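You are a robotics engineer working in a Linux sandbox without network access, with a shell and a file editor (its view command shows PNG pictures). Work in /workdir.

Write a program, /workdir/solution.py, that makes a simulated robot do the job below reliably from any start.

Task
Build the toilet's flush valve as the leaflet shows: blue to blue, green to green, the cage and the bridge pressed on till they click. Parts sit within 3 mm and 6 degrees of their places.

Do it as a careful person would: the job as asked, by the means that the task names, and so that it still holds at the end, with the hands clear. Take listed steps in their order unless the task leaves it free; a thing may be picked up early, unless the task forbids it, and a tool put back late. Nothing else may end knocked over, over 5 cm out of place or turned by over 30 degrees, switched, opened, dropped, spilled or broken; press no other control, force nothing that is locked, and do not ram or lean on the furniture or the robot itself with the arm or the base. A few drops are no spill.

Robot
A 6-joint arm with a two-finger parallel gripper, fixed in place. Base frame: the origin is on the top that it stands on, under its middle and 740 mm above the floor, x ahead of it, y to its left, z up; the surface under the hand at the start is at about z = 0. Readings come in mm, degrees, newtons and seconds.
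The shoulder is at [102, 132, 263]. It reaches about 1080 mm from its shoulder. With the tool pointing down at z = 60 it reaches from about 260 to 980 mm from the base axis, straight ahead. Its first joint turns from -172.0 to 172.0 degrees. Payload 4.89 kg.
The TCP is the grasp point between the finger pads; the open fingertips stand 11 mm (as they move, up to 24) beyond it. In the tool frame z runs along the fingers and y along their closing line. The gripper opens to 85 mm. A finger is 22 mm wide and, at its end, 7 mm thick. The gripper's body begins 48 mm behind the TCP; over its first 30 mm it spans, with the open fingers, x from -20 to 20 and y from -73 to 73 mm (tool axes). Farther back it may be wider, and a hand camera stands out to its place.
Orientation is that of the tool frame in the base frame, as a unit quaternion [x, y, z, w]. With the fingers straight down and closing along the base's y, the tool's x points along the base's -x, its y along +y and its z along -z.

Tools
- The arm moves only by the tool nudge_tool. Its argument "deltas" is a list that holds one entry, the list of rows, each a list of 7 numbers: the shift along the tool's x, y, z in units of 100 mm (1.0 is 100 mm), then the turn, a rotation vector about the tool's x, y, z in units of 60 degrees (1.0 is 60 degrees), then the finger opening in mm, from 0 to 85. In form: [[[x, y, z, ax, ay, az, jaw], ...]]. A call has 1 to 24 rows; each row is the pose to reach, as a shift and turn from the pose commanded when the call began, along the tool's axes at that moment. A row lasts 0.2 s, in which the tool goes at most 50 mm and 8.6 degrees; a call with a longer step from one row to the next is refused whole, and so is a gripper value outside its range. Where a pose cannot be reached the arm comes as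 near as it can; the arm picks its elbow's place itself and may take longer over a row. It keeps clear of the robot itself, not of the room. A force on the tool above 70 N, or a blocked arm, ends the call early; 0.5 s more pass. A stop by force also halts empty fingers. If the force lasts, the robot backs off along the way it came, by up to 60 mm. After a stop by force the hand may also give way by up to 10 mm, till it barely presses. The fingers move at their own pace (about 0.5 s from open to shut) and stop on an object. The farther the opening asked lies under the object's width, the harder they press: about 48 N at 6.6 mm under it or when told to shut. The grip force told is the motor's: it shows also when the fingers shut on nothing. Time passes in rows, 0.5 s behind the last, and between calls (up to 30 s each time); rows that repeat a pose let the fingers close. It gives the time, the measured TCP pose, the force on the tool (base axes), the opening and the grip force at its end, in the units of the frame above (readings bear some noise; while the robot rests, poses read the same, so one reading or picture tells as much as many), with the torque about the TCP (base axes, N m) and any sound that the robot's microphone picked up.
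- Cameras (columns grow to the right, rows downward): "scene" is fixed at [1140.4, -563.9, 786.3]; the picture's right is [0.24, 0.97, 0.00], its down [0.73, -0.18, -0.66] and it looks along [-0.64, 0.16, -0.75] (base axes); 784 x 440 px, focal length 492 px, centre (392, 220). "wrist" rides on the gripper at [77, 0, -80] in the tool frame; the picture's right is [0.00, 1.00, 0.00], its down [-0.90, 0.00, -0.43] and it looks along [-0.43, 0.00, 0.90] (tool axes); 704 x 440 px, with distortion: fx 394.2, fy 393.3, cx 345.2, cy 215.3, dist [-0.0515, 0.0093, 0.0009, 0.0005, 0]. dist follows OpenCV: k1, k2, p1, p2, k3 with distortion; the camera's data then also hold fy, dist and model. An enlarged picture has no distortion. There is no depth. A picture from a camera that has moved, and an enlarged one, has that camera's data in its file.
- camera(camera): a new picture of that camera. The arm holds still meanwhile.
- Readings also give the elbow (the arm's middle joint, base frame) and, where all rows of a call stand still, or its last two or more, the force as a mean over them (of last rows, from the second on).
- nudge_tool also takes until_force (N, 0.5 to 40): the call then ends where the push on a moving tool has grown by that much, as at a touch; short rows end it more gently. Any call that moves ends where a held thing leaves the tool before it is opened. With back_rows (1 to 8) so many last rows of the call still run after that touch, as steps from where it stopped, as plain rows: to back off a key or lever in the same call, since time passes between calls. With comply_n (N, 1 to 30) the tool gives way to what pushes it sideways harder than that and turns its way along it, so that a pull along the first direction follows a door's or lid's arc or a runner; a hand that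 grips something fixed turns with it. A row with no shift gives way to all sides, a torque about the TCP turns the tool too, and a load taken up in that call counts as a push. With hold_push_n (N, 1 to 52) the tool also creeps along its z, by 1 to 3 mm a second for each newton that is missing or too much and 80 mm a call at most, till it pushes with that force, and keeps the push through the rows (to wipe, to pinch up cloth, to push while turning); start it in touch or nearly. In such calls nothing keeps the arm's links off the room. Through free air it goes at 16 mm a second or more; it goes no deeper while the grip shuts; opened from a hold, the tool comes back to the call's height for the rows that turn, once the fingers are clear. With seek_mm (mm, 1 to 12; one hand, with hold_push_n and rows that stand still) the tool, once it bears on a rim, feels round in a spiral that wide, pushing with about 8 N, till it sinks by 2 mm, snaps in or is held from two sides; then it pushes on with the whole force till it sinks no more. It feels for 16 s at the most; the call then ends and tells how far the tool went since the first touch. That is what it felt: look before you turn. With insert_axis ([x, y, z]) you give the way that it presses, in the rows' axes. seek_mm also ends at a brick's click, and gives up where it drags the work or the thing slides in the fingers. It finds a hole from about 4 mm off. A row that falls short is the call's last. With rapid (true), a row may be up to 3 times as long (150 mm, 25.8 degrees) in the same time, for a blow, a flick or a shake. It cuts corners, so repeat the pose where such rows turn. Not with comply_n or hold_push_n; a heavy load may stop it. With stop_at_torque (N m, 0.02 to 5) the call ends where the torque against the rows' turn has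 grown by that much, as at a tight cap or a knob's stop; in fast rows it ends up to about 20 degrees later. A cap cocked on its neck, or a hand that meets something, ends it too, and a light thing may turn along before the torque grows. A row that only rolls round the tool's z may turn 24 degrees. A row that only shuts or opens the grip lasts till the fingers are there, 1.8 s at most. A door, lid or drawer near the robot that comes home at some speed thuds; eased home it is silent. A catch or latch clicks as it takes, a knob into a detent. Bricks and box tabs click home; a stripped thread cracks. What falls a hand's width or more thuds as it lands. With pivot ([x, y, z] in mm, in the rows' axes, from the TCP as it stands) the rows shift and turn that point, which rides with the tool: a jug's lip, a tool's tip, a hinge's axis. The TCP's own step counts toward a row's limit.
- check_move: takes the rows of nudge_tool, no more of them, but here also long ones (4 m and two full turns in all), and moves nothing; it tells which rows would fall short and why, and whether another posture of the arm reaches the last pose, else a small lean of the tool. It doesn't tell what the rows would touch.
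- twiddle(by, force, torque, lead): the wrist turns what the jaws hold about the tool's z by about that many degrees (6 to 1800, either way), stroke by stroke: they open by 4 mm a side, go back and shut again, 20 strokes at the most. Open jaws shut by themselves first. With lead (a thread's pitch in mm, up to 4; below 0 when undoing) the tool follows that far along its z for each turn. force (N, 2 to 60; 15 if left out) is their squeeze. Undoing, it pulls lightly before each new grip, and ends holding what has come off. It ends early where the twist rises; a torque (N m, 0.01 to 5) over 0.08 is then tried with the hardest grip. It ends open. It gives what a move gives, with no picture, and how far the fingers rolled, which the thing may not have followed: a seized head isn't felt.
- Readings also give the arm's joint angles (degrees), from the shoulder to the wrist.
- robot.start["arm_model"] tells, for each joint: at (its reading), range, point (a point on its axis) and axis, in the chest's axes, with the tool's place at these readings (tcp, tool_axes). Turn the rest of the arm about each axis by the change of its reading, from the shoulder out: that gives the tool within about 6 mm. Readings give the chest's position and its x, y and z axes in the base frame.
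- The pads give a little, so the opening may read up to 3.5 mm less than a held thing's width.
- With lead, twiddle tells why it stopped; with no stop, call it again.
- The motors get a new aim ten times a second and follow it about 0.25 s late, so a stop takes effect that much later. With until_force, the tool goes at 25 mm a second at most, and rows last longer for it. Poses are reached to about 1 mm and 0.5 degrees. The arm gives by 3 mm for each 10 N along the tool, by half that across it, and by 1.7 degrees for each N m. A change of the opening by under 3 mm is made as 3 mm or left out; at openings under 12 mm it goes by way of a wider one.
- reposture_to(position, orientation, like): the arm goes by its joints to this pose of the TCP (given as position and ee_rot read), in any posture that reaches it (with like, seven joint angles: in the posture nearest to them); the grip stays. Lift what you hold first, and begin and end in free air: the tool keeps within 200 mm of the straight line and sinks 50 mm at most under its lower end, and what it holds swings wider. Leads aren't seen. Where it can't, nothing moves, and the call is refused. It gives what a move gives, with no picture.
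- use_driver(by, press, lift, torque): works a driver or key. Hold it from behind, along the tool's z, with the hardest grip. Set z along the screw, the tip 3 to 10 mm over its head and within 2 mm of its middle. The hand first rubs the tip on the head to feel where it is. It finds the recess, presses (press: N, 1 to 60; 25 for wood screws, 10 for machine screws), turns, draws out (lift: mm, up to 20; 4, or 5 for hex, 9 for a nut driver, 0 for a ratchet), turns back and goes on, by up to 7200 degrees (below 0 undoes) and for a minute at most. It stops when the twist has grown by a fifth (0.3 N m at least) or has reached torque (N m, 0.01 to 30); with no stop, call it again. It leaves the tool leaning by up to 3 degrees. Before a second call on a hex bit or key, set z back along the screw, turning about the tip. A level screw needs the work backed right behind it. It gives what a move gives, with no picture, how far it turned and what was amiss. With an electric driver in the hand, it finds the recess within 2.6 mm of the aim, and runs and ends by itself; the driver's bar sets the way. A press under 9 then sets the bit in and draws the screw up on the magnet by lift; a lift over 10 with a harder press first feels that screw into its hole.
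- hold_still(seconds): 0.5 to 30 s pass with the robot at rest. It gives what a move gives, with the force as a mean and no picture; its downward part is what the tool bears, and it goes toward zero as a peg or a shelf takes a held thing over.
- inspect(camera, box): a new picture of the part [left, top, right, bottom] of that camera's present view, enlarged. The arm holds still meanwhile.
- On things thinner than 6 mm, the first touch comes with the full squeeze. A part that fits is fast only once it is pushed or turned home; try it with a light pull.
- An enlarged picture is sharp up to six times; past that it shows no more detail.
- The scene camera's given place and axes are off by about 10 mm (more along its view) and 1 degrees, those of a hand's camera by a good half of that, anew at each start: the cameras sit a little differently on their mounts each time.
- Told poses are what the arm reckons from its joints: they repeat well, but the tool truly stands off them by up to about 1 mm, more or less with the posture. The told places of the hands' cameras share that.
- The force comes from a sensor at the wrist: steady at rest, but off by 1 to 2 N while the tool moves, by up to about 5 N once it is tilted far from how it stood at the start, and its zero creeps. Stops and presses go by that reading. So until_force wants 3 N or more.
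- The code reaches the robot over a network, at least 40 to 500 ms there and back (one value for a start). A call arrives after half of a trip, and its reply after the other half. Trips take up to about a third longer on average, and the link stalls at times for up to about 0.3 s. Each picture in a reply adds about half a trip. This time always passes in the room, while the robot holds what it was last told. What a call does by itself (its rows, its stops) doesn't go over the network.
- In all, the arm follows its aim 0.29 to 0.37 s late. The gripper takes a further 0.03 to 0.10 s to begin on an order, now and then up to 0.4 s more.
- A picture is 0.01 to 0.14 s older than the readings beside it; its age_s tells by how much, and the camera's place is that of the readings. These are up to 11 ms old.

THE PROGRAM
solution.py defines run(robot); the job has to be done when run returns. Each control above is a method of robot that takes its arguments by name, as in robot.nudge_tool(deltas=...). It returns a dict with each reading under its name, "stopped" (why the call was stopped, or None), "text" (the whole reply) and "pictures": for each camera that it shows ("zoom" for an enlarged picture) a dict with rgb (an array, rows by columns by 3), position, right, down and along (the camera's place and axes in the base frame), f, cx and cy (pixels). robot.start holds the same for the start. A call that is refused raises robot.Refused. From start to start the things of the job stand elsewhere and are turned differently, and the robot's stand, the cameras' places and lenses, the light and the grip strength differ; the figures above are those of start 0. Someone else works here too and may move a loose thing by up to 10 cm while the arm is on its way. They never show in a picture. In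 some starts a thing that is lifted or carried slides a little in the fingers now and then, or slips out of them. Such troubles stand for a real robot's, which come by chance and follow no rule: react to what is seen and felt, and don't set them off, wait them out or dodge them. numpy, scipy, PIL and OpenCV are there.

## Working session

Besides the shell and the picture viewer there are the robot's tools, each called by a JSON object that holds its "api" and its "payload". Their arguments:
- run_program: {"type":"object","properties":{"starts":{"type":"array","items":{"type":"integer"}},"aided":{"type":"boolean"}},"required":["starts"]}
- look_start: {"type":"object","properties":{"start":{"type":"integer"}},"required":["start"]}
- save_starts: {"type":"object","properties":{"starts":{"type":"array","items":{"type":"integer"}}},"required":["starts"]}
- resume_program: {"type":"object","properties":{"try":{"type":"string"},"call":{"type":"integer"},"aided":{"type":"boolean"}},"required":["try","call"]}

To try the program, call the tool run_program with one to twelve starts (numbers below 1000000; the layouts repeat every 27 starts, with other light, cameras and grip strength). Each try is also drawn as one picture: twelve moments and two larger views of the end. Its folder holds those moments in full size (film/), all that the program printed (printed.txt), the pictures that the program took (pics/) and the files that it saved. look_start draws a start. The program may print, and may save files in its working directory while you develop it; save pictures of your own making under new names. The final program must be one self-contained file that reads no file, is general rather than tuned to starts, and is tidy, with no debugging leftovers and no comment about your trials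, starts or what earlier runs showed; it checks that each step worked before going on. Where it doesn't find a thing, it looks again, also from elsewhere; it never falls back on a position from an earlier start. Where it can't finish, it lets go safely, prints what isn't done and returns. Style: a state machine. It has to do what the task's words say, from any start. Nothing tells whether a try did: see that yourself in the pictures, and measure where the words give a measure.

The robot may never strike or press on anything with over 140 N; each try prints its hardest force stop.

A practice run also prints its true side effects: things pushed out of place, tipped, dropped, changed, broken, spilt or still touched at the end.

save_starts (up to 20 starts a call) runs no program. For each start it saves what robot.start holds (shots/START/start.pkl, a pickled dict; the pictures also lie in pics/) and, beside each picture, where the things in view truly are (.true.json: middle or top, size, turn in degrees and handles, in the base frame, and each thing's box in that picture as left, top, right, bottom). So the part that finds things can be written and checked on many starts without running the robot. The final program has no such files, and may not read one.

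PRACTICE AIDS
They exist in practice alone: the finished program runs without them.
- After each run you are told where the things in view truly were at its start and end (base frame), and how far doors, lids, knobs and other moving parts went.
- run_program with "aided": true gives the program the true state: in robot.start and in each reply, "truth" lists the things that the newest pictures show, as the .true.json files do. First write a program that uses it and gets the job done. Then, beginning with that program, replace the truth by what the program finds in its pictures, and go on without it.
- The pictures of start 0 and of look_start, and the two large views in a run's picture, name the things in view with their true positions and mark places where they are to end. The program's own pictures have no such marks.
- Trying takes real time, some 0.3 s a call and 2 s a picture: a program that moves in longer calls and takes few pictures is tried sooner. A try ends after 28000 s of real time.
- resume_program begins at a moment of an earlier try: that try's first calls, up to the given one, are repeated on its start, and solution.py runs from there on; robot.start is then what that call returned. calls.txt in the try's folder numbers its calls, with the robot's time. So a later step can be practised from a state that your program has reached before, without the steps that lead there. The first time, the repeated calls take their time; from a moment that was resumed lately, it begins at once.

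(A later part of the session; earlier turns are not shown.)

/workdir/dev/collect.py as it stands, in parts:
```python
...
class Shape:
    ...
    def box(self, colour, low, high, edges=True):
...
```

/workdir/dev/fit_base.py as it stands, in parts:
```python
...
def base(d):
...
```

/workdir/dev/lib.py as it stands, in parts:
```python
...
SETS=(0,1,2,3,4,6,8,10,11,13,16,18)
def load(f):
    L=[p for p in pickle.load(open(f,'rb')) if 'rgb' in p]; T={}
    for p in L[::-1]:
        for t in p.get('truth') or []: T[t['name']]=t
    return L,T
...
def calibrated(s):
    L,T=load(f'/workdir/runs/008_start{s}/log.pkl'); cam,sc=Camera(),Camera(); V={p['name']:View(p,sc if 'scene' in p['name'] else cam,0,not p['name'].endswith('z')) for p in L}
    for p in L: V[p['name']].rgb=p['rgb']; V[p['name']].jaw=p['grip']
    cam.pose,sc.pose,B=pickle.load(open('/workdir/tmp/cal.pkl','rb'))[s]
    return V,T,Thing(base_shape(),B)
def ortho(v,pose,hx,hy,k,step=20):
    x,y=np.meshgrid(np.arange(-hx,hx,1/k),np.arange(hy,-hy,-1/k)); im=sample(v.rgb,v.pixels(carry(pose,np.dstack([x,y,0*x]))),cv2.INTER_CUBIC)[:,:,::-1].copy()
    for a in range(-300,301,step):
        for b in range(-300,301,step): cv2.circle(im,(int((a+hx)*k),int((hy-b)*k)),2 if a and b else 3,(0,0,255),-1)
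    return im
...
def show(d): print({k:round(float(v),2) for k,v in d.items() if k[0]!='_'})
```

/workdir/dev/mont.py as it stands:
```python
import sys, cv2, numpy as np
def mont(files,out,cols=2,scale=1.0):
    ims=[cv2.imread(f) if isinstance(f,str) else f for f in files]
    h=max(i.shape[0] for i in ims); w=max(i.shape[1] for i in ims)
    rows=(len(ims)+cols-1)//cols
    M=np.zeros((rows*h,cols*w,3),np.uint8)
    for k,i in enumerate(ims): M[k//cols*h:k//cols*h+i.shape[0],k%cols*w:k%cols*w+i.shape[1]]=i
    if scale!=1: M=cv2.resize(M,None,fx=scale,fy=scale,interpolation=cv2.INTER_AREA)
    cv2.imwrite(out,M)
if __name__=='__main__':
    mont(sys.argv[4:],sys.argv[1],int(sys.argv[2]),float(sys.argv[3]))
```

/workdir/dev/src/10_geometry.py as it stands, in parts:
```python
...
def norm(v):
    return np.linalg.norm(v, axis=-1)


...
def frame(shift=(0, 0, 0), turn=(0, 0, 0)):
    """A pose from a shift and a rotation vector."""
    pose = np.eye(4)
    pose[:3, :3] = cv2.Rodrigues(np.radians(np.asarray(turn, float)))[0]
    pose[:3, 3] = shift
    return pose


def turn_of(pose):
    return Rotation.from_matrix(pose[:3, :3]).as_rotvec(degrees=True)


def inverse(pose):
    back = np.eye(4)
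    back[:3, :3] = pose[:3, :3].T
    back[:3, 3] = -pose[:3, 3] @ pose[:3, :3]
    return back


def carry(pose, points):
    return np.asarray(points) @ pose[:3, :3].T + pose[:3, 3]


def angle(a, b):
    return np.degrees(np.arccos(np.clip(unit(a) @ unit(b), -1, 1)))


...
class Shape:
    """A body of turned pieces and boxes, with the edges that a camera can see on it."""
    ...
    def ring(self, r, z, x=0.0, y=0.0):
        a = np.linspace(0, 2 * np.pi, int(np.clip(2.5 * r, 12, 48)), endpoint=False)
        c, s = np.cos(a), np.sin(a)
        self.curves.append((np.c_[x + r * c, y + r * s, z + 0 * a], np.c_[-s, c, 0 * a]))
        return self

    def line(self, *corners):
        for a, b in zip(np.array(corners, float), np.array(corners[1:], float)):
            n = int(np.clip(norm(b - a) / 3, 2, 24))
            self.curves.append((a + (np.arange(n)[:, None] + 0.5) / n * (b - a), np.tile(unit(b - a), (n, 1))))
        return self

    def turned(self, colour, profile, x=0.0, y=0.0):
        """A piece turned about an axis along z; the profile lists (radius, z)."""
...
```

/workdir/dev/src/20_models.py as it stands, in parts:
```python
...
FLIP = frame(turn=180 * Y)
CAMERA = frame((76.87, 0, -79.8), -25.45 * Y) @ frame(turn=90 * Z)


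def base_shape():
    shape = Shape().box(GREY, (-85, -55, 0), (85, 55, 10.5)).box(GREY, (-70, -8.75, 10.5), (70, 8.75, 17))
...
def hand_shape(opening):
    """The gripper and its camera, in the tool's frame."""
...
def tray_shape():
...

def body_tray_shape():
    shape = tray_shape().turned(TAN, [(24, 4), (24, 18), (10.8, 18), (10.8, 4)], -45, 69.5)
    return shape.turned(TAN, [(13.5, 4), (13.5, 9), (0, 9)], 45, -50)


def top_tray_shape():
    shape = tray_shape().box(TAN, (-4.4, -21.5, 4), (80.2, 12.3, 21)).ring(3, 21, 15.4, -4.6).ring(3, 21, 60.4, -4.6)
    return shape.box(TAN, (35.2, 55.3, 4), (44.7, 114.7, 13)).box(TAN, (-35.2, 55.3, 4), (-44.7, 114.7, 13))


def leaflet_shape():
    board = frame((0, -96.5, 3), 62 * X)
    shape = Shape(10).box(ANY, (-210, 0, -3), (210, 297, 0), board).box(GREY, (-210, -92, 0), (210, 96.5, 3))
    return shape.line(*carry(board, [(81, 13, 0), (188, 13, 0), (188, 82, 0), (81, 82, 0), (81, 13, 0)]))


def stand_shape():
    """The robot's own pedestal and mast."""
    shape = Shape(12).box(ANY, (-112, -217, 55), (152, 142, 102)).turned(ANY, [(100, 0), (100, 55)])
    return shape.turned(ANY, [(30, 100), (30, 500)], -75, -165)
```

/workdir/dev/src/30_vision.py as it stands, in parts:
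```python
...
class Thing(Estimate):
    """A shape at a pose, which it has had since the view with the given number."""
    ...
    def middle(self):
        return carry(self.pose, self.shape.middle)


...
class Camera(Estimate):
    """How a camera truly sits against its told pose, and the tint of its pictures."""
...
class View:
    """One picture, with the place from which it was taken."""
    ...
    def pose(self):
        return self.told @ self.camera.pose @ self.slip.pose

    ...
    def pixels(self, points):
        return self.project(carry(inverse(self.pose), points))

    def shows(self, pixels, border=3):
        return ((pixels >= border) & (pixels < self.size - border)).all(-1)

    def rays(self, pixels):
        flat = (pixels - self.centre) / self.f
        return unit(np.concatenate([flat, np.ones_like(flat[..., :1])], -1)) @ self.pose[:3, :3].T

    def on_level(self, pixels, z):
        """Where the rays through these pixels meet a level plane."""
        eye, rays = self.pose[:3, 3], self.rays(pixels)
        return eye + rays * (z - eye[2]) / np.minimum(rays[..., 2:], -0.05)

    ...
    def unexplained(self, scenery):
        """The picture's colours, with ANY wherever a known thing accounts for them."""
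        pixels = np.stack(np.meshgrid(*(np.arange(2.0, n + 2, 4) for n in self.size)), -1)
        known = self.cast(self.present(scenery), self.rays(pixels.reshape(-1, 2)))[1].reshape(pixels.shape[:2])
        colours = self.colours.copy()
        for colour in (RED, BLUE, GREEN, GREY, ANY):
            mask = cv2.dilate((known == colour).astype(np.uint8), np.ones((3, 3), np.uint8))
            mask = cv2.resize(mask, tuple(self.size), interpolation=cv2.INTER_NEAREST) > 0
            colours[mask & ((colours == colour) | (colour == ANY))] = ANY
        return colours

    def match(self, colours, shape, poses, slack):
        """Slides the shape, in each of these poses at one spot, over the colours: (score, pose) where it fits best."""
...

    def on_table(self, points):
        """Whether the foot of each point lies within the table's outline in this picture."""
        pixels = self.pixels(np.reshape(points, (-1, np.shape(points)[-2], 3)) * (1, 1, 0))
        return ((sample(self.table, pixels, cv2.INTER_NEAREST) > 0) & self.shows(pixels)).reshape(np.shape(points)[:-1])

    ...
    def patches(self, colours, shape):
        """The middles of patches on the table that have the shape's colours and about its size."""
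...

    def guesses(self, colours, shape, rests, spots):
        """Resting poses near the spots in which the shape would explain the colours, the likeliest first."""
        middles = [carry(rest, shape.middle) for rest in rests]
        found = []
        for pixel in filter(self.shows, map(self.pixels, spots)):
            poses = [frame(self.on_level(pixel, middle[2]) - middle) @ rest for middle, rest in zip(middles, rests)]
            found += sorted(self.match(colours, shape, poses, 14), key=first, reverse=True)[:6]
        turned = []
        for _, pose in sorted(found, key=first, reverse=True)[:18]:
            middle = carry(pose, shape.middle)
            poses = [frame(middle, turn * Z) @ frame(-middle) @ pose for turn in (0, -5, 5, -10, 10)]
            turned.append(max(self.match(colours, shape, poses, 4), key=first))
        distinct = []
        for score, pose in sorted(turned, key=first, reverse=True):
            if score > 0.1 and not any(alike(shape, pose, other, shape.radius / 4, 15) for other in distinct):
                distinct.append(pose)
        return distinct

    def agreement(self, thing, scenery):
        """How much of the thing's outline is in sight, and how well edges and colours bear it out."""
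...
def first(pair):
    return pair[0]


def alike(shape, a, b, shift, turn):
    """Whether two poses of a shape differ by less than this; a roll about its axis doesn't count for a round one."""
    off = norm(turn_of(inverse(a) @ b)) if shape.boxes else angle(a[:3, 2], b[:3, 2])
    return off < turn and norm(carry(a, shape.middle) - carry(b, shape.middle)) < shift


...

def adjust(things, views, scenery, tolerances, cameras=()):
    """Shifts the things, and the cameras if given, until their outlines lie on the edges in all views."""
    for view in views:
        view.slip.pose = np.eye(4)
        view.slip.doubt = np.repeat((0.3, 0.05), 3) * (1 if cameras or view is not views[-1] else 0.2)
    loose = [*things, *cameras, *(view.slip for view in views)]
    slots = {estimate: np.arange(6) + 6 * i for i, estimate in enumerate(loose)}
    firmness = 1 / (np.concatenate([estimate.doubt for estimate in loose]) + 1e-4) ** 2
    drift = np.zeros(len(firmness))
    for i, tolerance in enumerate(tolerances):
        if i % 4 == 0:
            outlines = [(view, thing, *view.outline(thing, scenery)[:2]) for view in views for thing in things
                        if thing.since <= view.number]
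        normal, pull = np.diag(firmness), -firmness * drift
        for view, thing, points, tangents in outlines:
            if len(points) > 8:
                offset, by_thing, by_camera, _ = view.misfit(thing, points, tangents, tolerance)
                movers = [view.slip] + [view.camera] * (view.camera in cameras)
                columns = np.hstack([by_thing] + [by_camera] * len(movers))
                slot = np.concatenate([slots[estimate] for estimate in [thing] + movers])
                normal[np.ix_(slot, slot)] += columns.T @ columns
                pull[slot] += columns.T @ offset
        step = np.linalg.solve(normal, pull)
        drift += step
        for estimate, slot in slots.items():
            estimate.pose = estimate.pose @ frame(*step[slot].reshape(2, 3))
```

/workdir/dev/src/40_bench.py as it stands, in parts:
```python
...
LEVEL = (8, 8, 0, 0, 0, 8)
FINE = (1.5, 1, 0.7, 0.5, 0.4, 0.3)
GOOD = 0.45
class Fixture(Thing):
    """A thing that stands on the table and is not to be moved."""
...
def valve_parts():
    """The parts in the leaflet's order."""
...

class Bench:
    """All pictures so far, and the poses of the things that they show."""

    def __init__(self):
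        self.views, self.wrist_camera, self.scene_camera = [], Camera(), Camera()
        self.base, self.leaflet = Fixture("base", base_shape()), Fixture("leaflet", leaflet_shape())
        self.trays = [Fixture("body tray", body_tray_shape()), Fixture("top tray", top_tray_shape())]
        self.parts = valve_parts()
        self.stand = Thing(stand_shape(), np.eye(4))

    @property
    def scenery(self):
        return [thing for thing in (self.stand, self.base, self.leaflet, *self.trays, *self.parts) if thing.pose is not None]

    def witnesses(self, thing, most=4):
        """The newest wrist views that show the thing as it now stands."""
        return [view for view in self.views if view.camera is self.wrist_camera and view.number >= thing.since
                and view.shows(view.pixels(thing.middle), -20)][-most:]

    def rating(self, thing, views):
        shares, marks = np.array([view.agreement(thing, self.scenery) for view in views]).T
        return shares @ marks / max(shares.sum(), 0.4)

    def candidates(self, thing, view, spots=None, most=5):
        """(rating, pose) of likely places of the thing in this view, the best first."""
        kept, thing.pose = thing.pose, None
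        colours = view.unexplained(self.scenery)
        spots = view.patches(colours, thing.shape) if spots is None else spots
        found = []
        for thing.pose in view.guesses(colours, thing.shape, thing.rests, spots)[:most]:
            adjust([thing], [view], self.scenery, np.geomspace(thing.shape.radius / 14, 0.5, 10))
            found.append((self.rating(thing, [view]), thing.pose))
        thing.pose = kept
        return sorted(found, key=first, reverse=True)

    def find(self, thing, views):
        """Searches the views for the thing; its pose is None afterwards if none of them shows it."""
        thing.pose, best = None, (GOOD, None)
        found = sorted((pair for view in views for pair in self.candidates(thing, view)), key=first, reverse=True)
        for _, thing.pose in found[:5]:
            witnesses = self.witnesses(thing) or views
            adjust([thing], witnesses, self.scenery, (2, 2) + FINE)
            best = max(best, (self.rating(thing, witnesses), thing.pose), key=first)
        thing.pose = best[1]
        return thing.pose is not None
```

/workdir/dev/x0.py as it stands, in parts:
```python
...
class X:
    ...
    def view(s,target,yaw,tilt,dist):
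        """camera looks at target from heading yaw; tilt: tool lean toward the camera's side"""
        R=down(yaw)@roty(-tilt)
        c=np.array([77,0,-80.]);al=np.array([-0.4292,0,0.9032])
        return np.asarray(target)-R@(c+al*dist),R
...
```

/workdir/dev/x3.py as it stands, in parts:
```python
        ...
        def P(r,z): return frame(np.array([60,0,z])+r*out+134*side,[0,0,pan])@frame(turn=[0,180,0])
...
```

View /workdir/tmp/v1.png

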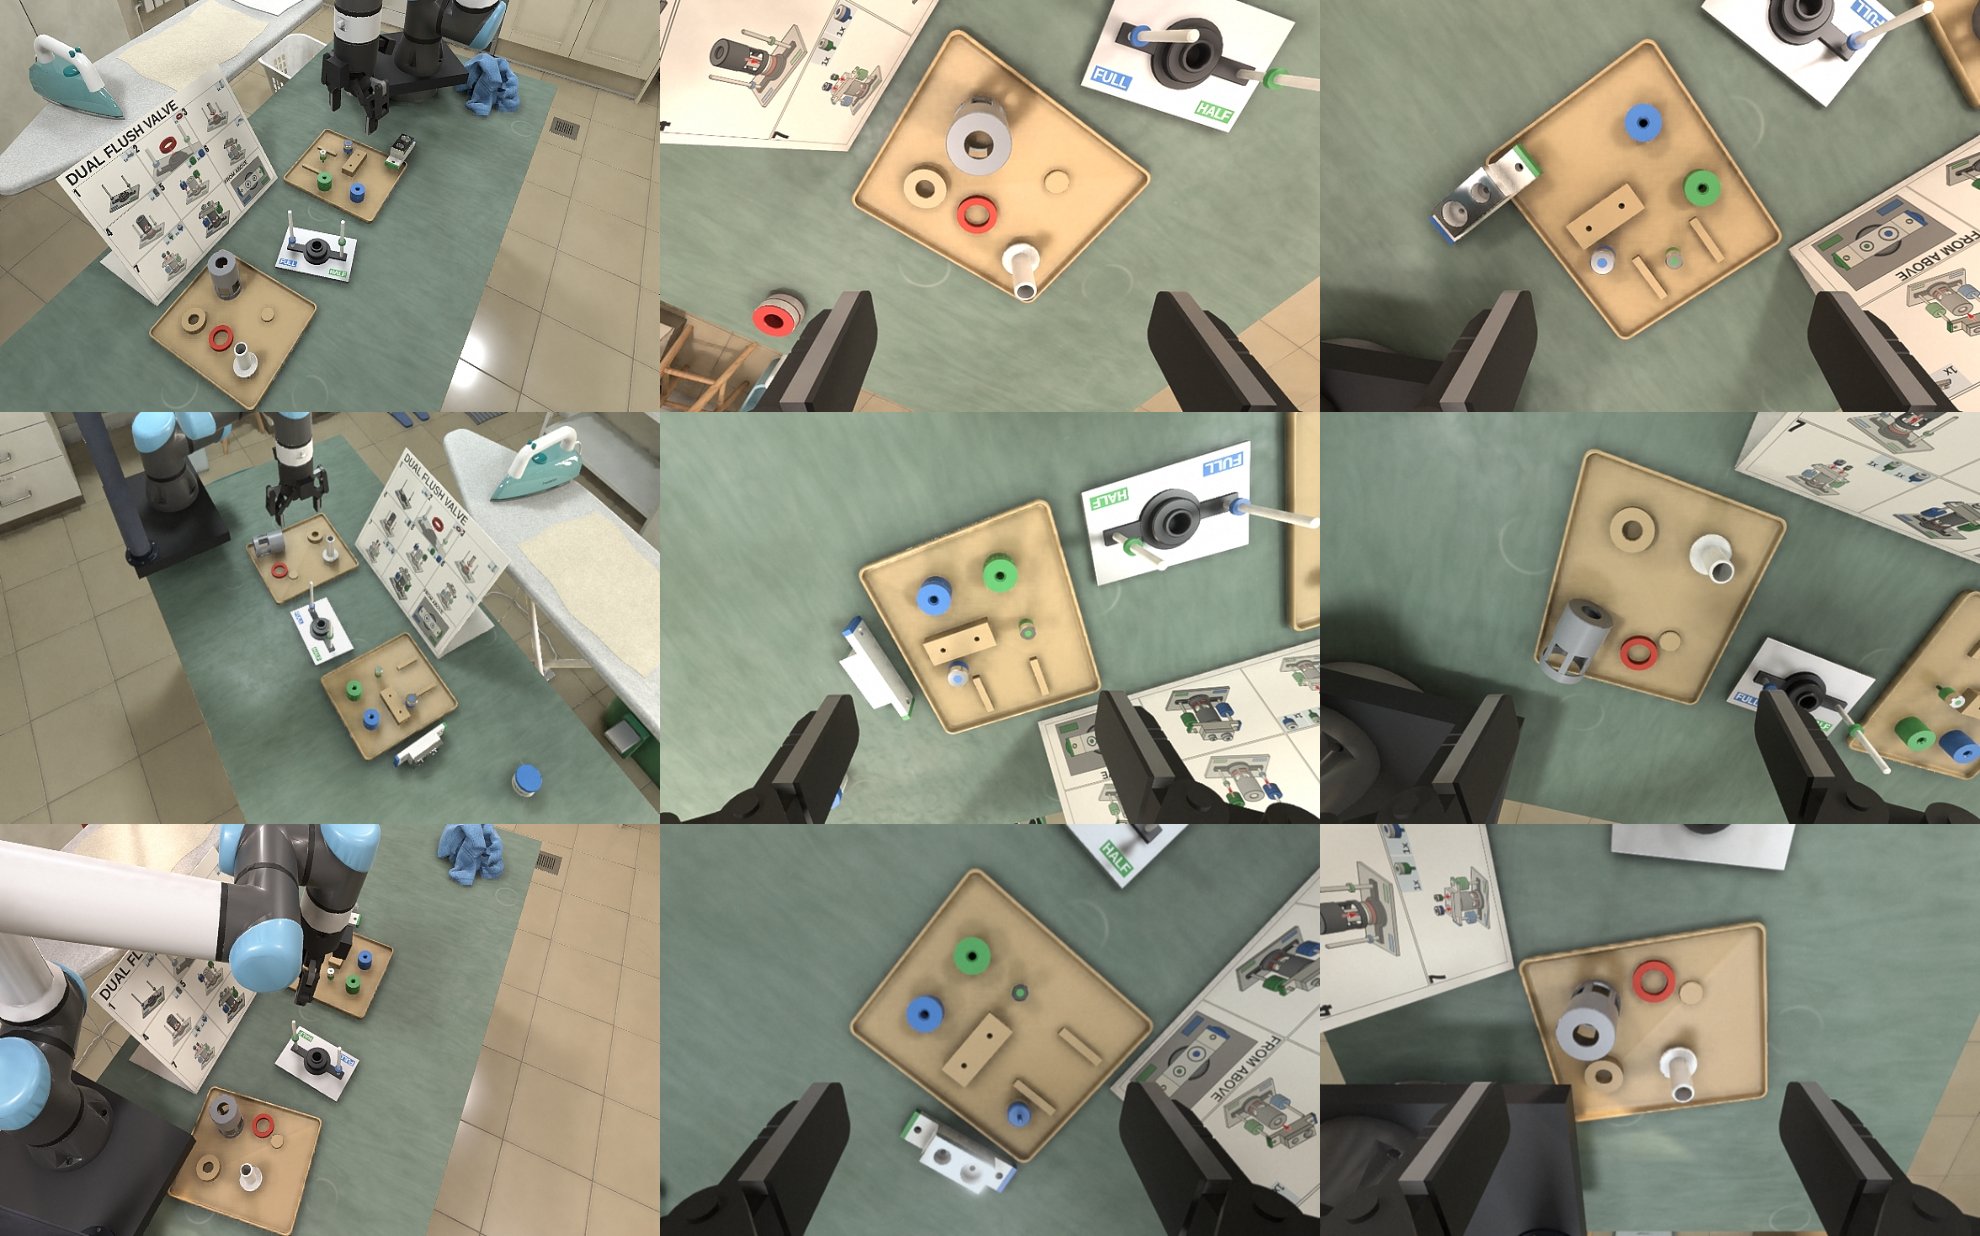

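```bash
cd /workdir; python3 - <<'E'
import re
p='dev/src/30_vision.py'; s=open(p).read()
old=s[s.index('    def guesses('):s.index('        turned = []')]
new='''    def guesses(self, colours, shape, groups):
        """Poses in which the shape would explain the colours, the likeliest first; each group holds poses at one spot."""
        found = []
        for poses in groups:
            if self.shows(self.pixels(carry(poses[0], shape.middle))):
                found += sorted(self.match(colours, shape, poses, 14), key=first, reverse=True)[:6]
'''
s=s.replace(old,new)
s=s.replace('''    def on_table(self, points):''','''    def lined_up(self, shape, rests, spot):
        """The resting poses, each shifted so that the shape's middle shows where the spot does."""
        middles = [carry(rest, shape.middle) for rest in rests]
        return [frame(self.on_level(self.pixels(spot), middle[2]) - middle) @ rest for middle, rest in zip(middles, rests)]

    def on_table(self, points):''')
open(p,'w').write(s)
p='dev/src/20_models.py'; s=open(p).read()
old=s[s.index('def body_tray_shape'):s.index('def leaflet_shape')]
new='''def body_holders_shape():
    shape = Shape().turned(TAN, [(24, 4), (24, 18), (10.8, 18), (10.8, 4)], -45, 69.5)
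    return shape.turned(TAN, [(13.5, 4), (13.5, 9), (0, 9)], 45, -50)


def top_holders_shape():
    shape = Shape().box(TAN, (-4.4, -21.5, 4), (80.2, 12.3, 21)).ring(3, 21, 15.4, -4.6).ring(3, 21, 60.4, -4.6)
    return shape.box(TAN, (35.2, 55.3, 4), (44.7, 114.7, 13)).box(TAN, (-35.2, 55.3, 4), (-44.7, 114.7, 13))


'''
s=s.replace(old,new); open(p,'w').write(s)
p='dev/src/40_bench.py'; s=open(p).read()
s=s.replace('''[Fixture("body tray", body_tray_shape()), Fixture("top tray", top_tray_shape())]''','''[Fixture("tray", tray_shape()), Fixture("tray", tray_shape())]''')
s=s.replace('''spots=None, most=5''','groups=None, most=5').replace('''        spots = view.patches(colours, thing.shape) if spots is None else spots
''','''        groups = groups or [view.lined_up(thing.shape, thing.rests, spot) for spot in view.patches(colours, thing.shape)]
''').replace('view.guesses(colours, thing.shape, thing.rests, spots)','view.guesses(colours, thing.shape, groups)')
open(p,'w').write(s)
E
cat > tmp/t1.py <<'E'
exec(open('/workdir/dev/lib.py').read())
import json
for s in range(20):
    S=pickle.load(open(f'shots/{s}/start.pkl','rb')); T={}
    for f in glob.glob(f'shots/{s}/pics/*.true.json'):
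        d=json.load(open(f)); d=d if isinstance(d,list) else d.get('things',d)
        for t in d: T[t['name']]=t
    if s in SETS: T=load(f'runs/008_start{s}/log.pkl')[1]
    b=Bench(); v=View(S['pictures']['scene'],b.scene_camera,0); line=f'{s:2}'
    for th,n in ((b.base,'flush valve base'),(b.leaflet,'flush valve leaflet'),(b.trays[0],'tray'),(b.trays[1],'tray')):
        t0=time.time(); spots=None
        if th is b.leaflet: spots=[[b.base.pose@frame(turn=a*Z)@frame(300*Y,d*Z) for d in (0,-15,15,-30,30)] for a in range(0,360,20)]
        G=b.candidates(th,v,spots)
        if not G: line+=' | none'; continue
        t=T.get(n); m=360
        if n=='tray':
            c=[T[k] for k in T if 'tray' in k]; t=min(c,key=lambda t:norm(G[0][1][:2,3]-t['centre'][:2])) if c else None; m=180
        f=lambda g:(f"{g[0]:.2f} {norm(g[1][:2,3]-t['centre'][:2]):3.0f}mm {(turn_of(g[1])[2]-t['yaw']+m/2)%m-m/2:4.0f}" if t else f'{g[0]:.2f}      ?    ')
        other=[g for g in G if not alike(th.shape,g[1],G[0][1],60,30)]; th.pose=G[0][1]
        line+=f' | {f(G[0])} / {other[0][0] if other else 0:.2f} {time.time()-t0:.1f}s'
    print(line)
E
python3 tmp/t1.py
```

```text
 0 | 0.73  26mm    0 / 0.59 1.3s | 0.40 388mm  106 / 0.38 0.3s | 0.72  23mm    0 / 0.72 0.4s | 0.72  23mm    0 / 0.72 0.4s
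 1 | 0.73  23mm   -0 / 0.53 1.2s | 0.14 402mm  -28 / 0.14 0.3s | 0.70  22mm   -0 / 0.69 0.4s | 0.71  22mm   -0 / 0.69 0.4s
 2 | 0.71  30mm   -0 / 0.53 1.0s | 0.73  31mm   -0 / 0.32 0.3s | 0.73  33mm   -1 / 0.73 0.5s | 0.73  33mm   -1 / 0.73 0.4s
 3 | 0.70  23mm   -1 / 0.53 1.2s | 0.78  24mm   -1 / 0.41 0.3s | 0.76  21mm   -0 / 0.76 0.3s | 0.76  21mm   -0 / 0.76 0.4s
 4 | 0.69  19mm    0 / 0.53 1.3s | 0.76  17mm   -0 / 0.25 0.3s | 0.74  20mm   -0 / 0.73 0.4s | 0.74  20mm   -0 / 0.73 0.4s
 5 | 0.64   7mm    1 / 0.51 1.2s | 0.77   7mm   -1 / 0.39 0.3s | 0.69 454mm   -2 / 0.26 0.4s | 0.69 454mm   -2 / 0.26 0.4s
 6 | 0.66  14mm   -1 / 0.50 1.2s | 0.75  19mm   -1 / 0.27 0.3s | 0.70  12mm   -1 / 0.69 0.3s | 0.70  12mm   -1 / 0.69 0.3s
 7 | 0.64  27mm    0 / 0.54 1.2s | 0.70  21mm    1 / 0.32 0.3s | 0.70  21mm    0 / 0.70 0.4s | 0.70  21mm    0 / 0.70 0.4s
 8 | 0.68  11mm   -1 / 0.53 1.2s | 0.17 1167mm  -92 / 0.16 0.3s | 0.63   8mm    0 / 0.62 0.3s | 0.63   8mm    0 / 0.62 0.4s
 9 | 0.71  10mm   -1 / 0.31 1.2s | 0.20      ?     / 0.14 0.3s | 0.70  11mm   -1 / 0.70 0.3s | 0.70  11mm   -1 / 0.70 0.3s
10 | 0.71  12mm    0 / 0.53 1.1s | 0.31 798mm   67 / 0.29 0.3s | 0.69  13mm    0 / 0.69 0.3s | 0.69  13mm    0 / 0.69 0.3s
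11 | 0.69  12mm   -0 / 0.56 1.2s | 0.75  13mm    0 / 0.39 0.3s | 0.66  13mm    0 / 0.66 0.4s | 0.66  14mm    0 / 0.65 0.4s
12 | 0.70   6mm   -0 / 0.53 1.1s | 0.77   7mm   -1 / 0.45 0.3s | 0.70   7mm   -1 / 0.69 0.3s | 0.70   7mm   -1 / 0.69 0.3s
13 | 0.72  31mm    0 / 0.53 1.2s | 0.58 891mm   90 / 0.36 0.3s | 0.69  28mm    1 / 0.69 0.3s | 0.69  28mm    1 / 0.69 0.3s
14 | 0.69   7mm   -0 / 0.54 1.3s | 0.77   7mm    0 / 0.32 0.3s | 0.72 472mm    0 / 0.72 0.4s | 0.72 472mm    0 / 0.72 0.4s
15 | 0.69  17mm    0 / 0.53 1.0s | 0.26 377mm  -97 / 0.12 0.3s | 0.70  23mm   -0 / 0.70 0.4s | 0.70  23mm   -0 / 0.70 0.4s
16 | 0.73  17mm   -0 / 0.52 0.9s | 0.26 697mm   67 / 0.24 0.3s | 0.73  10mm   -0 / 0.73 0.3s | 0.73  10mm   -0 / 0.73 0.3s
17 | 0.73  13mm   -1 / 0.53 1.1s | 0.34 373mm   38 / 0.17 0.3s | 0.73   6mm   -1 / 0.73 0.4s | 0.73   6mm   -1 / 0.73 0.4s
18 | 0.67  14mm    0 / 0.50 1.1s | 0.75  15mm   -0 / 0.27 0.3s | 0.71  14mm   -0 / 0.71 0.3s | 0.71  14mm   -0 / 0.71 0.3s
19 | 0.69  17mm    2 / 0.54 1.1s | 0.72      ?     / 0.40 0.3s | 0.71      ?     / 0.70 0.4s | 0.71      ?     / 0.70 0.3s
```

```bash
cd /workdir; sed -i 's/for colour in (RED, BLUE, GREEN, GREY, ANY):/for colour in (TAN, RED, BLUE, GREEN, GREY, ANY):/' dev/src/30_vision.py; cat > tmp/v2.py <<'E'
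exec(open('/workdir/dev/lib.py').read())
PAL=np.array([(90,120,90),(120,170,220),(0,0,255),(255,60,0),(0,220,0),(200,200,200),(0,0,0)],np.uint8)
ims=[]
for s in (0,1,8,9,10,13):
    S=pickle.load(open(f'shots/{s}/start.pkl','rb')); b=Bench(); v=View(S['pictures']['scene'],b.scene_camera,0)
    ims+=[S['pictures']['scene']['rgb'][:,:,::-1],PAL[v.colours]]
mont(ims,'tmp/v1.png',4,.62)
E
python3 tmp/v2.py
```

```text
(no output)
```

View /workdir/tmp/v1.png

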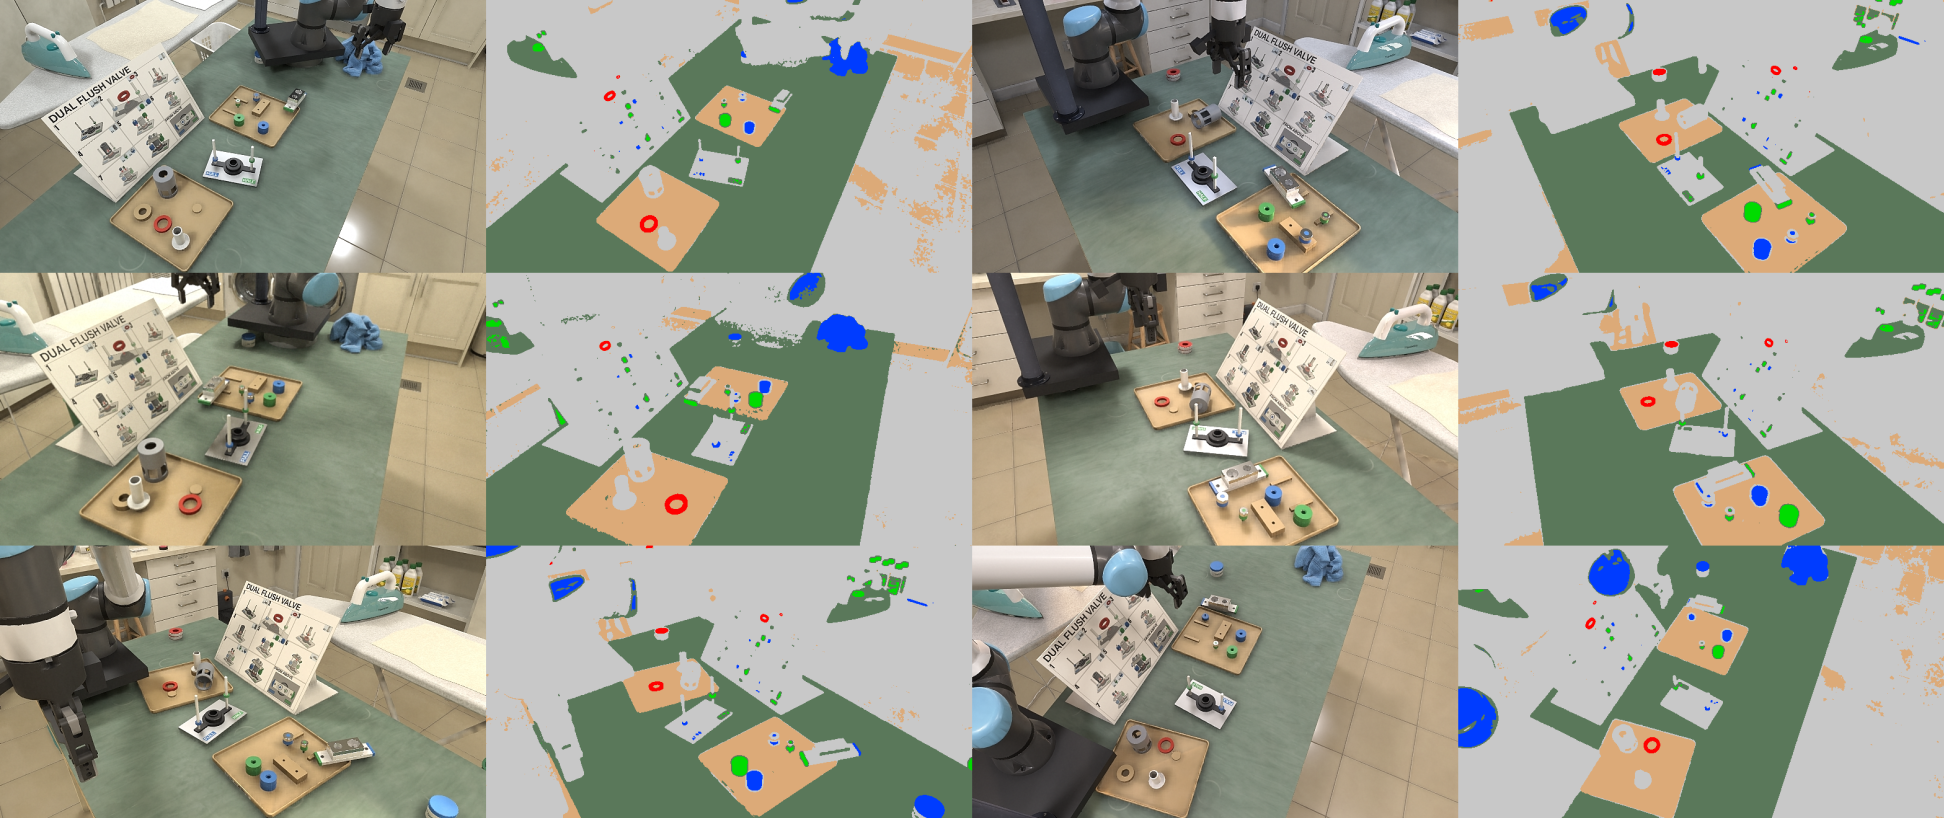

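```bash
cd /workdir; cat > tmp/t2.py <<'E'
exec(open('/workdir/dev/lib.py').read())
ims=[]
for s in (2,3,4,6,11,18):
    V,T,B=calibrated(s); t=T['flush valve leaflet']; L=Thing(leaflet_shape(),frame([*t['centre'][:2],0],t['yaw']*Z),(20,20,0,0,0,3)); v=V['scene0']
    adjust([L],[v],[],np.geomspace(10,.5,12)); P=L.pose@frame((0,-96.5,3),62*X)
    n,lab,st,c=cv2.connectedComponentsWithStats((v.colours==RED).astype(np.uint8))
    eye=carry(inverse(P),v.pose[:3,3]); r=v.rays(c[1:])@P[:3,:3]; q=eye-r*(eye[2]/r[:,2:]); print(s,[(q[i,:2].round(),st[i+1,4]) for i in range(n-1) if abs(q[i,0])<210 and 0<q[i,1]<297], carry(inverse(L.pose),B.pose[:3,3]))
    ims.append(ortho(v,P@frame(148*Y),230,165,1.3,50))
mont(ims[:3],'tmp/v1.png',3)
E
python3 tmp/t2.py
```

```text
2 [(array([  4., 234.]), np.int32(84))] [   4.42 -315.07   -0.  ]
3 [(array([  4., 227.]), np.int32(94))] [  -0.03 -304.04   -0.  ]
4 [(array([ -2., 235.]), np.int32(110))] [  21.34 -286.19   -0.  ]
6 [(array([  2., 236.]), np.int32(91))] [  -8.77 -325.31   -0.  ]
11 [(array([  3., 233.]), np.int32(111)), (array([ 58., 267.]), np.int32(1))] [  26.21 -268.61   -0.  ]
18 [(array([  5., 232.]), np.int32(95))] [ -16.59 -336.91   -0.  ]
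```

View /workdir/tmp/v1.png

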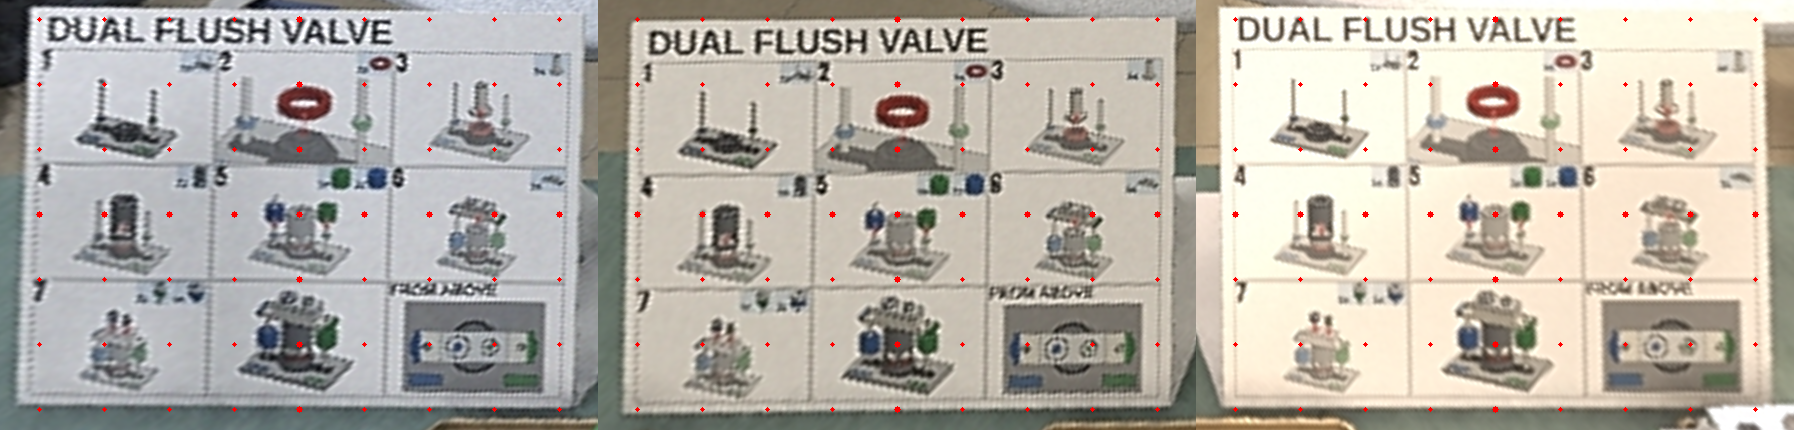

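```bash
cd /workdir; python3 - <<'E'
p='dev/src/20_models.py'; s=open(p).read()
old=s[s.index('def body_holders_shape'):s.index('def stand_shape')]
new='''def with_body_holders(shape):
    shape.turned(TAN, [(24, 4), (24, 18), (10.8, 18), (10.8, 4)], -45, 69.5)
    return shape.turned(TAN, [(13.5, 4), (13.5, 9), (0, 9)], 45, -50)


def with_top_holders(shape):
    shape.box(TAN, (-4.4, -21.5, 4), (80.2, 12.3, 21)).ring(3, 21, 15.4, -4.6).ring(3, 21, 60.4, -4.6)
    return shape.box(TAN, (35.2, 55.3, 4), (44.7, 114.7, 13)).box(TAN, (-35.2, 55.3, 4), (-44.7, 114.7, 13))


def leaflet_shape():
    shape = Shape().box(ANY, (-210, 0, -3), (210, 297, 0), BOARD).box(GREY, (-210, -92, 0), (210, 96.5, 3))
    return shape.line(*carry(BOARD, [(81, 13, 0), (188, 13, 0), (188, 82, 0), (81, 82, 0), (81, 13, 0)]))


'''
s=s.replace(old,new).replace('''@ frame(turn=90 * Z)
''','''@ frame(turn=90 * Z)
BOARD = frame((0, -96.5, 3), 62 * X)
PRINTED_SEAL = carry(BOARD, (3, 233, 0))
''',1); open(p,'w').write(s)
p='dev/src/30_vision.py'; s=open(p).read()
old=s[s.index('    def guesses('):s.index('        turned = []')]
new='''    def guesses(self, colours, shape, rests):
        """Resting poses in which the shape would explain the colours, the likeliest first."""
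        middles = [carry(rest, shape.middle) for rest in rests]
        found = []
        for pixel in filter(self.shows, map(self.pixels, self.patches(colours, shape))):
            poses = [frame(self.on_level(pixel, middle[2]) - middle) @ rest for middle, rest in zip(middles, rests)]
            found += sorted(self.match(colours, shape, poses, 14), key=first, reverse=True)[:6]
'''
s=s.replace(old,new)
s=s.replace(s[s.index('    def lined_up('):s.index('    def on_table(')],'')
open(p,'w').write(s)
p='dev/src/40_bench.py'; s=open(p).read()
s=s[:s.index('class Bench:')]+'''class Bench:
    """All pictures so far, and the poses of the things that they show. A thing that isn't found has no pose."""

    def __init__(self):
        self.views, self.wrist_camera, self.scene_camera = [], Camera(), Camera()
        self.base, self.leaflet = Fixture("base", base_shape()), Fixture("leaflet", leaflet_shape())
        self.trays = [Fixture("tray", tray_shape()), Fixture("tray", tray_shape())]
        self.parts = valve_parts()
        self.stand = Thing(stand_shape(), np.eye(4))

    @property
    def scenery(self):
        return placed(self.stand, self.base, self.leaflet, *self.trays, *self.parts)

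    def add(self, picture, camera):
        self.views.append(View(picture, camera, len(self.views)))
        return self.views[-1]

    def witnesses(self, thing, most=4):
        """The newest wrist views that show the thing as it now stands."""
        return [view for view in self.views if view.camera is self.wrist_camera and view.number >= thing.since
                and view.shows(view.pixels(thing.middle), -thing.shape.radius)][-most:]

    def rating(self, thing, views):
        shares, marks = np.reshape([view.agreement(thing, self.scenery) for view in views], (-1, 2)).T
        return shares @ marks / max(shares.sum(), 0.4)

    def candidates(self, thing, view, poses=None):
        """(rating, pose) of likely places of the thing in this view, the best first."""
        kept, thing.pose = thing.pose, None
        found = []
        for thing.pose in poses or view.guesses(view.unexplained(self.scenery), thing.shape, thing.rests)[:6]:
            adjust([thing], [view], self.scenery, np.geomspace(thing.shape.radius / 14 + 1, 0.5, 10))
            found.append((self.rating(thing, [view]), thing.pose))
        thing.pose = kept
        return sorted(found, key=first, reverse=True)

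    def find(self, thing, views, poses=None):
        """Searches the views for the thing, and tells whether it was found."""
        thing.pose, best = None, (GOOD, None)
        found = [pair for view in views for pair in self.candidates(thing, view, poses)]
        for _, thing.pose in sorted(found, key=first, reverse=True)[:6]:
            witnesses = self.witnesses(thing) or views
            adjust([thing], witnesses, self.scenery, (2, 2) + FINE)
            best = max(best, (self.rating(thing, witnesses), thing.pose), key=first)
        thing.pose = best[1]
        return thing.pose is not None

    def sketch(self, view):
        """Finds the large things roughly."""
        for thing in (self.base, *self.trays):
            if thing.pose is None:
                self.find(thing, [view])
        if self.leaflet.pose is None and self.base.pose is not None:
            self.find(self.leaflet, [view], self.leaflet_poses(view))

    def leaflet_poses(self, view):
        """Poses in which the leaflet faces the base and has its printed seal on a red blob."""
        _, _, stats, middles = cv2.connectedComponentsWithStats((view.colours == RED).astype(np.uint8))
        poses = []
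        for spot in view.on_level(middles[1:][stats[1:, 4] > 20], PRINTED_SEAL[2]):
            x, y, _ = spot - self.base.middle
            if 180 < np.hypot(x, y) < 500:
                facing = np.degrees(np.arctan2(-x, y))
                poses += [frame(spot, (facing + off) * Z) @ frame(-PRINTED_SEAL) for off in range(-24, 25, 6)]
        return poses

    def calibrate(self, views):
        """Works out from views of the base how the wrist camera sits, and with it where the large things stand."""
        base, rough = self.base, self.base.pose
        base.doubt = (8, 8, 8, 0.5, 0.5, 8)
        found = [(view, *pair) for view in views for pair in self.candidates(base, view)[:1] if pair[0] > GOOD]
        base.doubt = LEVEL
        if len(found) < 3:
            return False
        terms = np.vstack([np.c_[-view.told[:3, :3], X, Y] for view, _, _ in found])
        solved = np.linalg.lstsq(terms, np.concatenate([pose[:3, 3] for _, _, pose in found]), rcond=0.02)[0]
        self.wrist_camera.pose = frame(solved[:3])
        base.pose = frame((*solved[3:], 0), turn_of(found[-1][2]) * Z)
        adjust([base], views, [], (4, 3, 3, 2, 2) + FINE + FINE[-2:], [self.wrist_camera])
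        if self.rating(base, views) < GOOD:
            base.pose, self.wrist_camera.pose = rough, np.eye(4)
            return False
        shift = frame(base.pose[:3, 3] - rough[:3, 3])
        for thing in placed(self.leaflet, *self.trays):
            thing.pose = shift @ thing.pose
        scene = self.views[0]
        self.scene_camera.pose = inverse(scene.told) @ shift @ scene.told
        return True

    def settle(self):
        """Fits the large things and both cameras to all views together, and tells the trays apart by their holders."""
        things = placed(self.base, self.leaflet, *self.trays)
        for thing in things[1:]:
            adjust([thing], self.witnesses(thing), things, np.geomspace(8, 1, 12))
        adjust(things, self.views[:1], things, np.geomspace(6, 1, 8), [self.scene_camera], fixed=things)
        adjust(things, self.views, things, FINE, [self.wrist_camera, self.scene_camera])
        for tray in placed(*self.trays):
            options = [(self.rating(Thing(holders(Shape()), pose), self.witnesses(tray)), holders, pose)
                       for holders in (with_body_holders, with_top_holders)
                       for pose in (tray.pose, tray.pose @ frame(turn=180 * Z))]
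            _, holders, tray.pose = max(options, key=first)
            tray.shape = holders(tray_shape())
            tray.options = [o[0] for o in options]


def placed(*things):
    return [thing for thing in things if thing.pose is not None]
'''
open(p,'w').write(s)
p='dev/src/30_vision.py'; s=open(p).read()
s=s.replace('def adjust(things, views, scenery, tolerances, cameras=()):','def adjust(things, views, scenery, tolerances, cameras=(), fixed=()):')
s=s.replace('np.concatenate([estimate.doubt for estimate in loose])','np.concatenate([np.multiply(each.doubt, each not in fixed) for each in loose])')
open(p,'w').write(s)
E
cat > tmp/t3.py <<'E'
exec(open('/workdir/dev/lib.py').read())
NAMES=['valve seal','overflow tube','valve cage','blue float','green float','button bridge','large flush button','small flush button']
def surveyed(s):
    L,T=load(f'runs/008_start{s}/log.pkl'); D={p['name']:p for p in L}; b=Bench()
    b.sketch(b.add(D['scene0'],b.scene_camera)); cam,sc,B=pickle.load(open('tmp/cal.pkl','rb'))[s]
    rough=b.base.pose; b.wrist_camera.pose=cam; b.base.pose=B; shift=frame(B[:3,3]-rough[:3,3])
    for th in placed(b.leaflet,*b.trays): th.pose=shift@th.pose
    b.scene_camera.pose=inverse(b.views[0].told)@shift@b.views[0].told; b.views[0].rgb=D['scene0']['rgb']
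    for k in ('base','far','near'):
        v=b.add(D[k],b.wrist_camera); v.hand=[Thing(hand_shape(D[k]['grip']),v.told@inverse(CAMERA))]; v.rgb=D[k]['rgb']
    b.settle(); return b,T
if __name__=='__main__':
  for s in SETS:
    t0=time.time(); b,T=surveyed(s); line=f'{s:2}'
    for th in (b.base,b.leaflet,*b.trays):
        if th.pose is None: line+=' | none'; continue
        t=min((t for t in T.values() if 'centre' in t and th.name in t['name']),key=lambda t:norm(th.pose[:2,3]-t['centre'][:2]))
        line+=f" | {b.rating(th,b.witnesses(th)):.2f} {norm(th.pose[:2,3]-t['centre'][:2]):3.1f} {(turn_of(th.pose)[2]-t['yaw']+180)%360-180:4.1f} "+(t['name'][6:9]+str(np.array(th.options)) if th.name=='tray' else '')
    print(line,round(time.time()-t0,1))
E
python3 tmp/t3.py
```

```text
 0 | 0.73 1.0  0.5  | 0.85 1.8  0.1  | 0.66 0.6 -0.1 bod[0.12 0.54 0.16 0.11] | 0.81 0.4 -0.0 top[0.05 0.13 0.06 0.84] 2.5
 1 | 0.64 1.1  0.4  | 0.86 1.0 -0.2  | 0.60 1.0  0.3 top[0.15 0.17 0.08 0.59] | 0.75 0.8  0.4 bod[0.7  0.16 0.08 0.09] 2.4
 2 | 0.70 1.5  0.4  | 0.81 0.4  0.1  | 0.71 1.8  0.5 bod[0.07 0.45 0.05 0.11] | 0.69 1.8  0.3 top[0.24 0.17 0.69 0.13] 2.3
 3 | 0.74 1.1  0.5  | 0.86 1.2  0.1  | 0.76 0.5  0.2 top[0.02 0.14 0.09 0.75] | 0.79 2.0 -0.2 bod[0.07 0.69 0.03 0.08] 2.4
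 4 | 0.73 0.1  0.3  | 0.86 1.2 -0.1  | 0.73 0.3 -0.0 bod[0.07 0.78 0.08 0.1 ] | 0.67 0.2  0.0 top[0.13 0.16 0.06 0.69] 2.4
 6 | 0.71 1.0  0.2  | 0.85 1.3  0.1  | 0.74 1.2  0.0 top[0.17 0.16 0.13 0.81] | 0.76 0.8 -0.0 bod[0.18 0.82 0.14 0.06] 2.2
 8 | 0.71 0.7 -0.4  | 0.87 1.4 -0.0  | 0.73 0.9 -0.0 bod[0.12 0.7  0.06 0.05] | 0.61 0.5  0.0 top[0.11 0.15 0.09 0.64] 2.3
10 | 0.68 1.9 -0.4  | 0.84 0.9 -0.2  | 0.66 1.6 -0.2 top[0.12 0.15 0.7  0.09] | 0.62 1.6 -0.4 bod[0.09 0.5  0.03 0.08] 2.2
11 | 0.72 0.8 -0.4  | 0.83 1.8  0.2  | 0.74 0.6 -0.1 top[0.05 0.13 0.07 0.74] | 0.69 2.0  0.0 bod[0.49 0.09 0.1  0.04] 2.5
13 | 0.70 1.0 -0.4  | 0.35 14.6 -1.0  | 0.72 1.8  0.2 bod[0.1  0.69 0.04 0.15] | 0.78 0.7  0.0 top[0.1  0.15 0.81 0.13] 2.3
16 | 0.70 1.1 -0.4  | 0.84 1.6 -0.5  | 0.76 1.1 -0.3 top[0.11 0.15 0.8  0.12] | 0.73 2.0 -0.3 bod[0.1  0.8  0.06 0.05] 2.2
18 | 0.72 0.9  0.2  | 0.83 1.1 -0.4  | 0.73 0.6 -0.1 top[0.16 0.15 0.77 0.11] | 0.76 0.7 -0.2 bod[0.08 0.72 0.12 0.11] 2.3
```

```bash
cd /workdir
cat > tmp/t4.py <<'E'
__name__='x'; exec(open('/workdir/tmp/t3.py').read())
for s in (list(map(int,sys.argv[1:])) or SETS):
    b,T=surveyed(s); line=f'{s:2}'; t0=time.time()
    for i in (3,4,0,2,1,5,6,7): b.find(b.parts[i],b.views[1:])
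    for p,n in zip(b.parts,NAMES):
        t=T[n]
        if p.pose is None: line+=' |      none     '; continue
        line+=f" |{b.rating(p,b.witnesses(p)):.2f} {norm(p.middle-t['centre']):4.1f} {angle(p.pose[:3,2],Z):3.0f}/{t['tilt']:<3.0f}"
    print(line,round(time.time()-t0,1),flush=True)
E
python3 tmp/t4.py
```

```text
 0 |0.83  0.9   0/0   |0.79  1.3   1/0   |0.69  2.6   0/0   |0.67  7.9   0/0   |0.73  5.7   0/0   |0.80  1.7   9/9   |0.69 11.8  12/0   |0.53  2.9   1/0   8.1
 1 |0.78  0.6   2/0   |0.77  4.7   1/0   |0.56  5.8  92/90  |0.67  2.8   2/0   |0.69  1.1   2/0   |0.66  2.0   2/2   |0.55 317.9  88/0   |0.48  7.6   0/0   10.3
 2 |0.84  5.5   2/0   |0.83  3.1   0/0   |0.57  2.5  89/90  |0.63  4.2   1/0   |0.62  2.8   1/0   |0.63  1.3   0/0   |0.57  4.1   6/0   |0.49  3.6   2/0   9.7
 3 |0.86  2.3   2/0   |0.78  3.1   4/3   |0.70  5.0   2/0   |0.74  1.5   0/0   |0.74  1.0   0/0   |0.76  0.5   0/0   |0.63  0.6   1/0   |0.61  1.1   0/0   9.7
 4 |0.79  2.3   0/0   |0.75  1.6   0/0   |0.59  3.3  90/90  |0.63 11.3   1/0   |0.63  2.9   1/0   |0.67 24.3 165/2   |0.60 11.1   9/0   |0.57  2.7   2/0   8.5
 6 |0.83  1.1   0/0   |0.78  1.2   0/0   |0.72  3.4  91/90  |0.74  1.9   1/0   |0.77  1.4   1/0   |0.68  2.4  89/90  |0.60  1.5   2/0   |0.61  1.2   1/0   11.3
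 8 |0.79  1.4   1/0   |0.75  3.1   3/3   |0.63  1.5   0/0   |0.66 10.2   1/0   |0.66  3.1   1/0   |0.65  1.6   1/2   |0.55  2.0   3/0   |      none      9.1
10 |0.82  4.9   1/0   |0.77  3.8   0/0   |0.64  1.5  90/90  |0.64  2.2   4/0   |0.70  2.0   2/0   |0.78  2.0   2/2   |0.54  1.5   0/0   |      none      8.0
11 |0.84  2.6   1/0   |0.82  2.9   0/0   |0.69  2.0  90/90  |0.74  0.9   1/0   |0.65  1.1   1/0   |0.61 11.1  95/24  |0.62  1.0   1/0   |0.57  1.5   2/0   8.9
13 |0.81  2.7   1/0   |0.74  0.9   1/0   |0.69  3.0   0/0   |0.68  3.1   2/0   |0.66  1.8   1/0   |0.67  1.3   1/0   |0.64  1.9 178/180 |0.65  2.1   3/0   7.8
16 |0.85  3.5   1/0   |0.81  2.6   1/0   |0.72  0.7  90/90  |0.50  9.9   4/0   |0.72  2.4   2/0   |0.65  2.4  90/90  |0.58  1.4   2/0   |0.53  1.4   2/0   10.2
18 |0.81  0.5   2/0   |0.84  0.8   3/3   |0.65  8.3  84/90  |0.75  1.6   1/0   |0.74  1.3   0/0   |0.73  0.6   8/8   |0.54  1.9   1/0   |0.61  0.3   0/0   9.8
```

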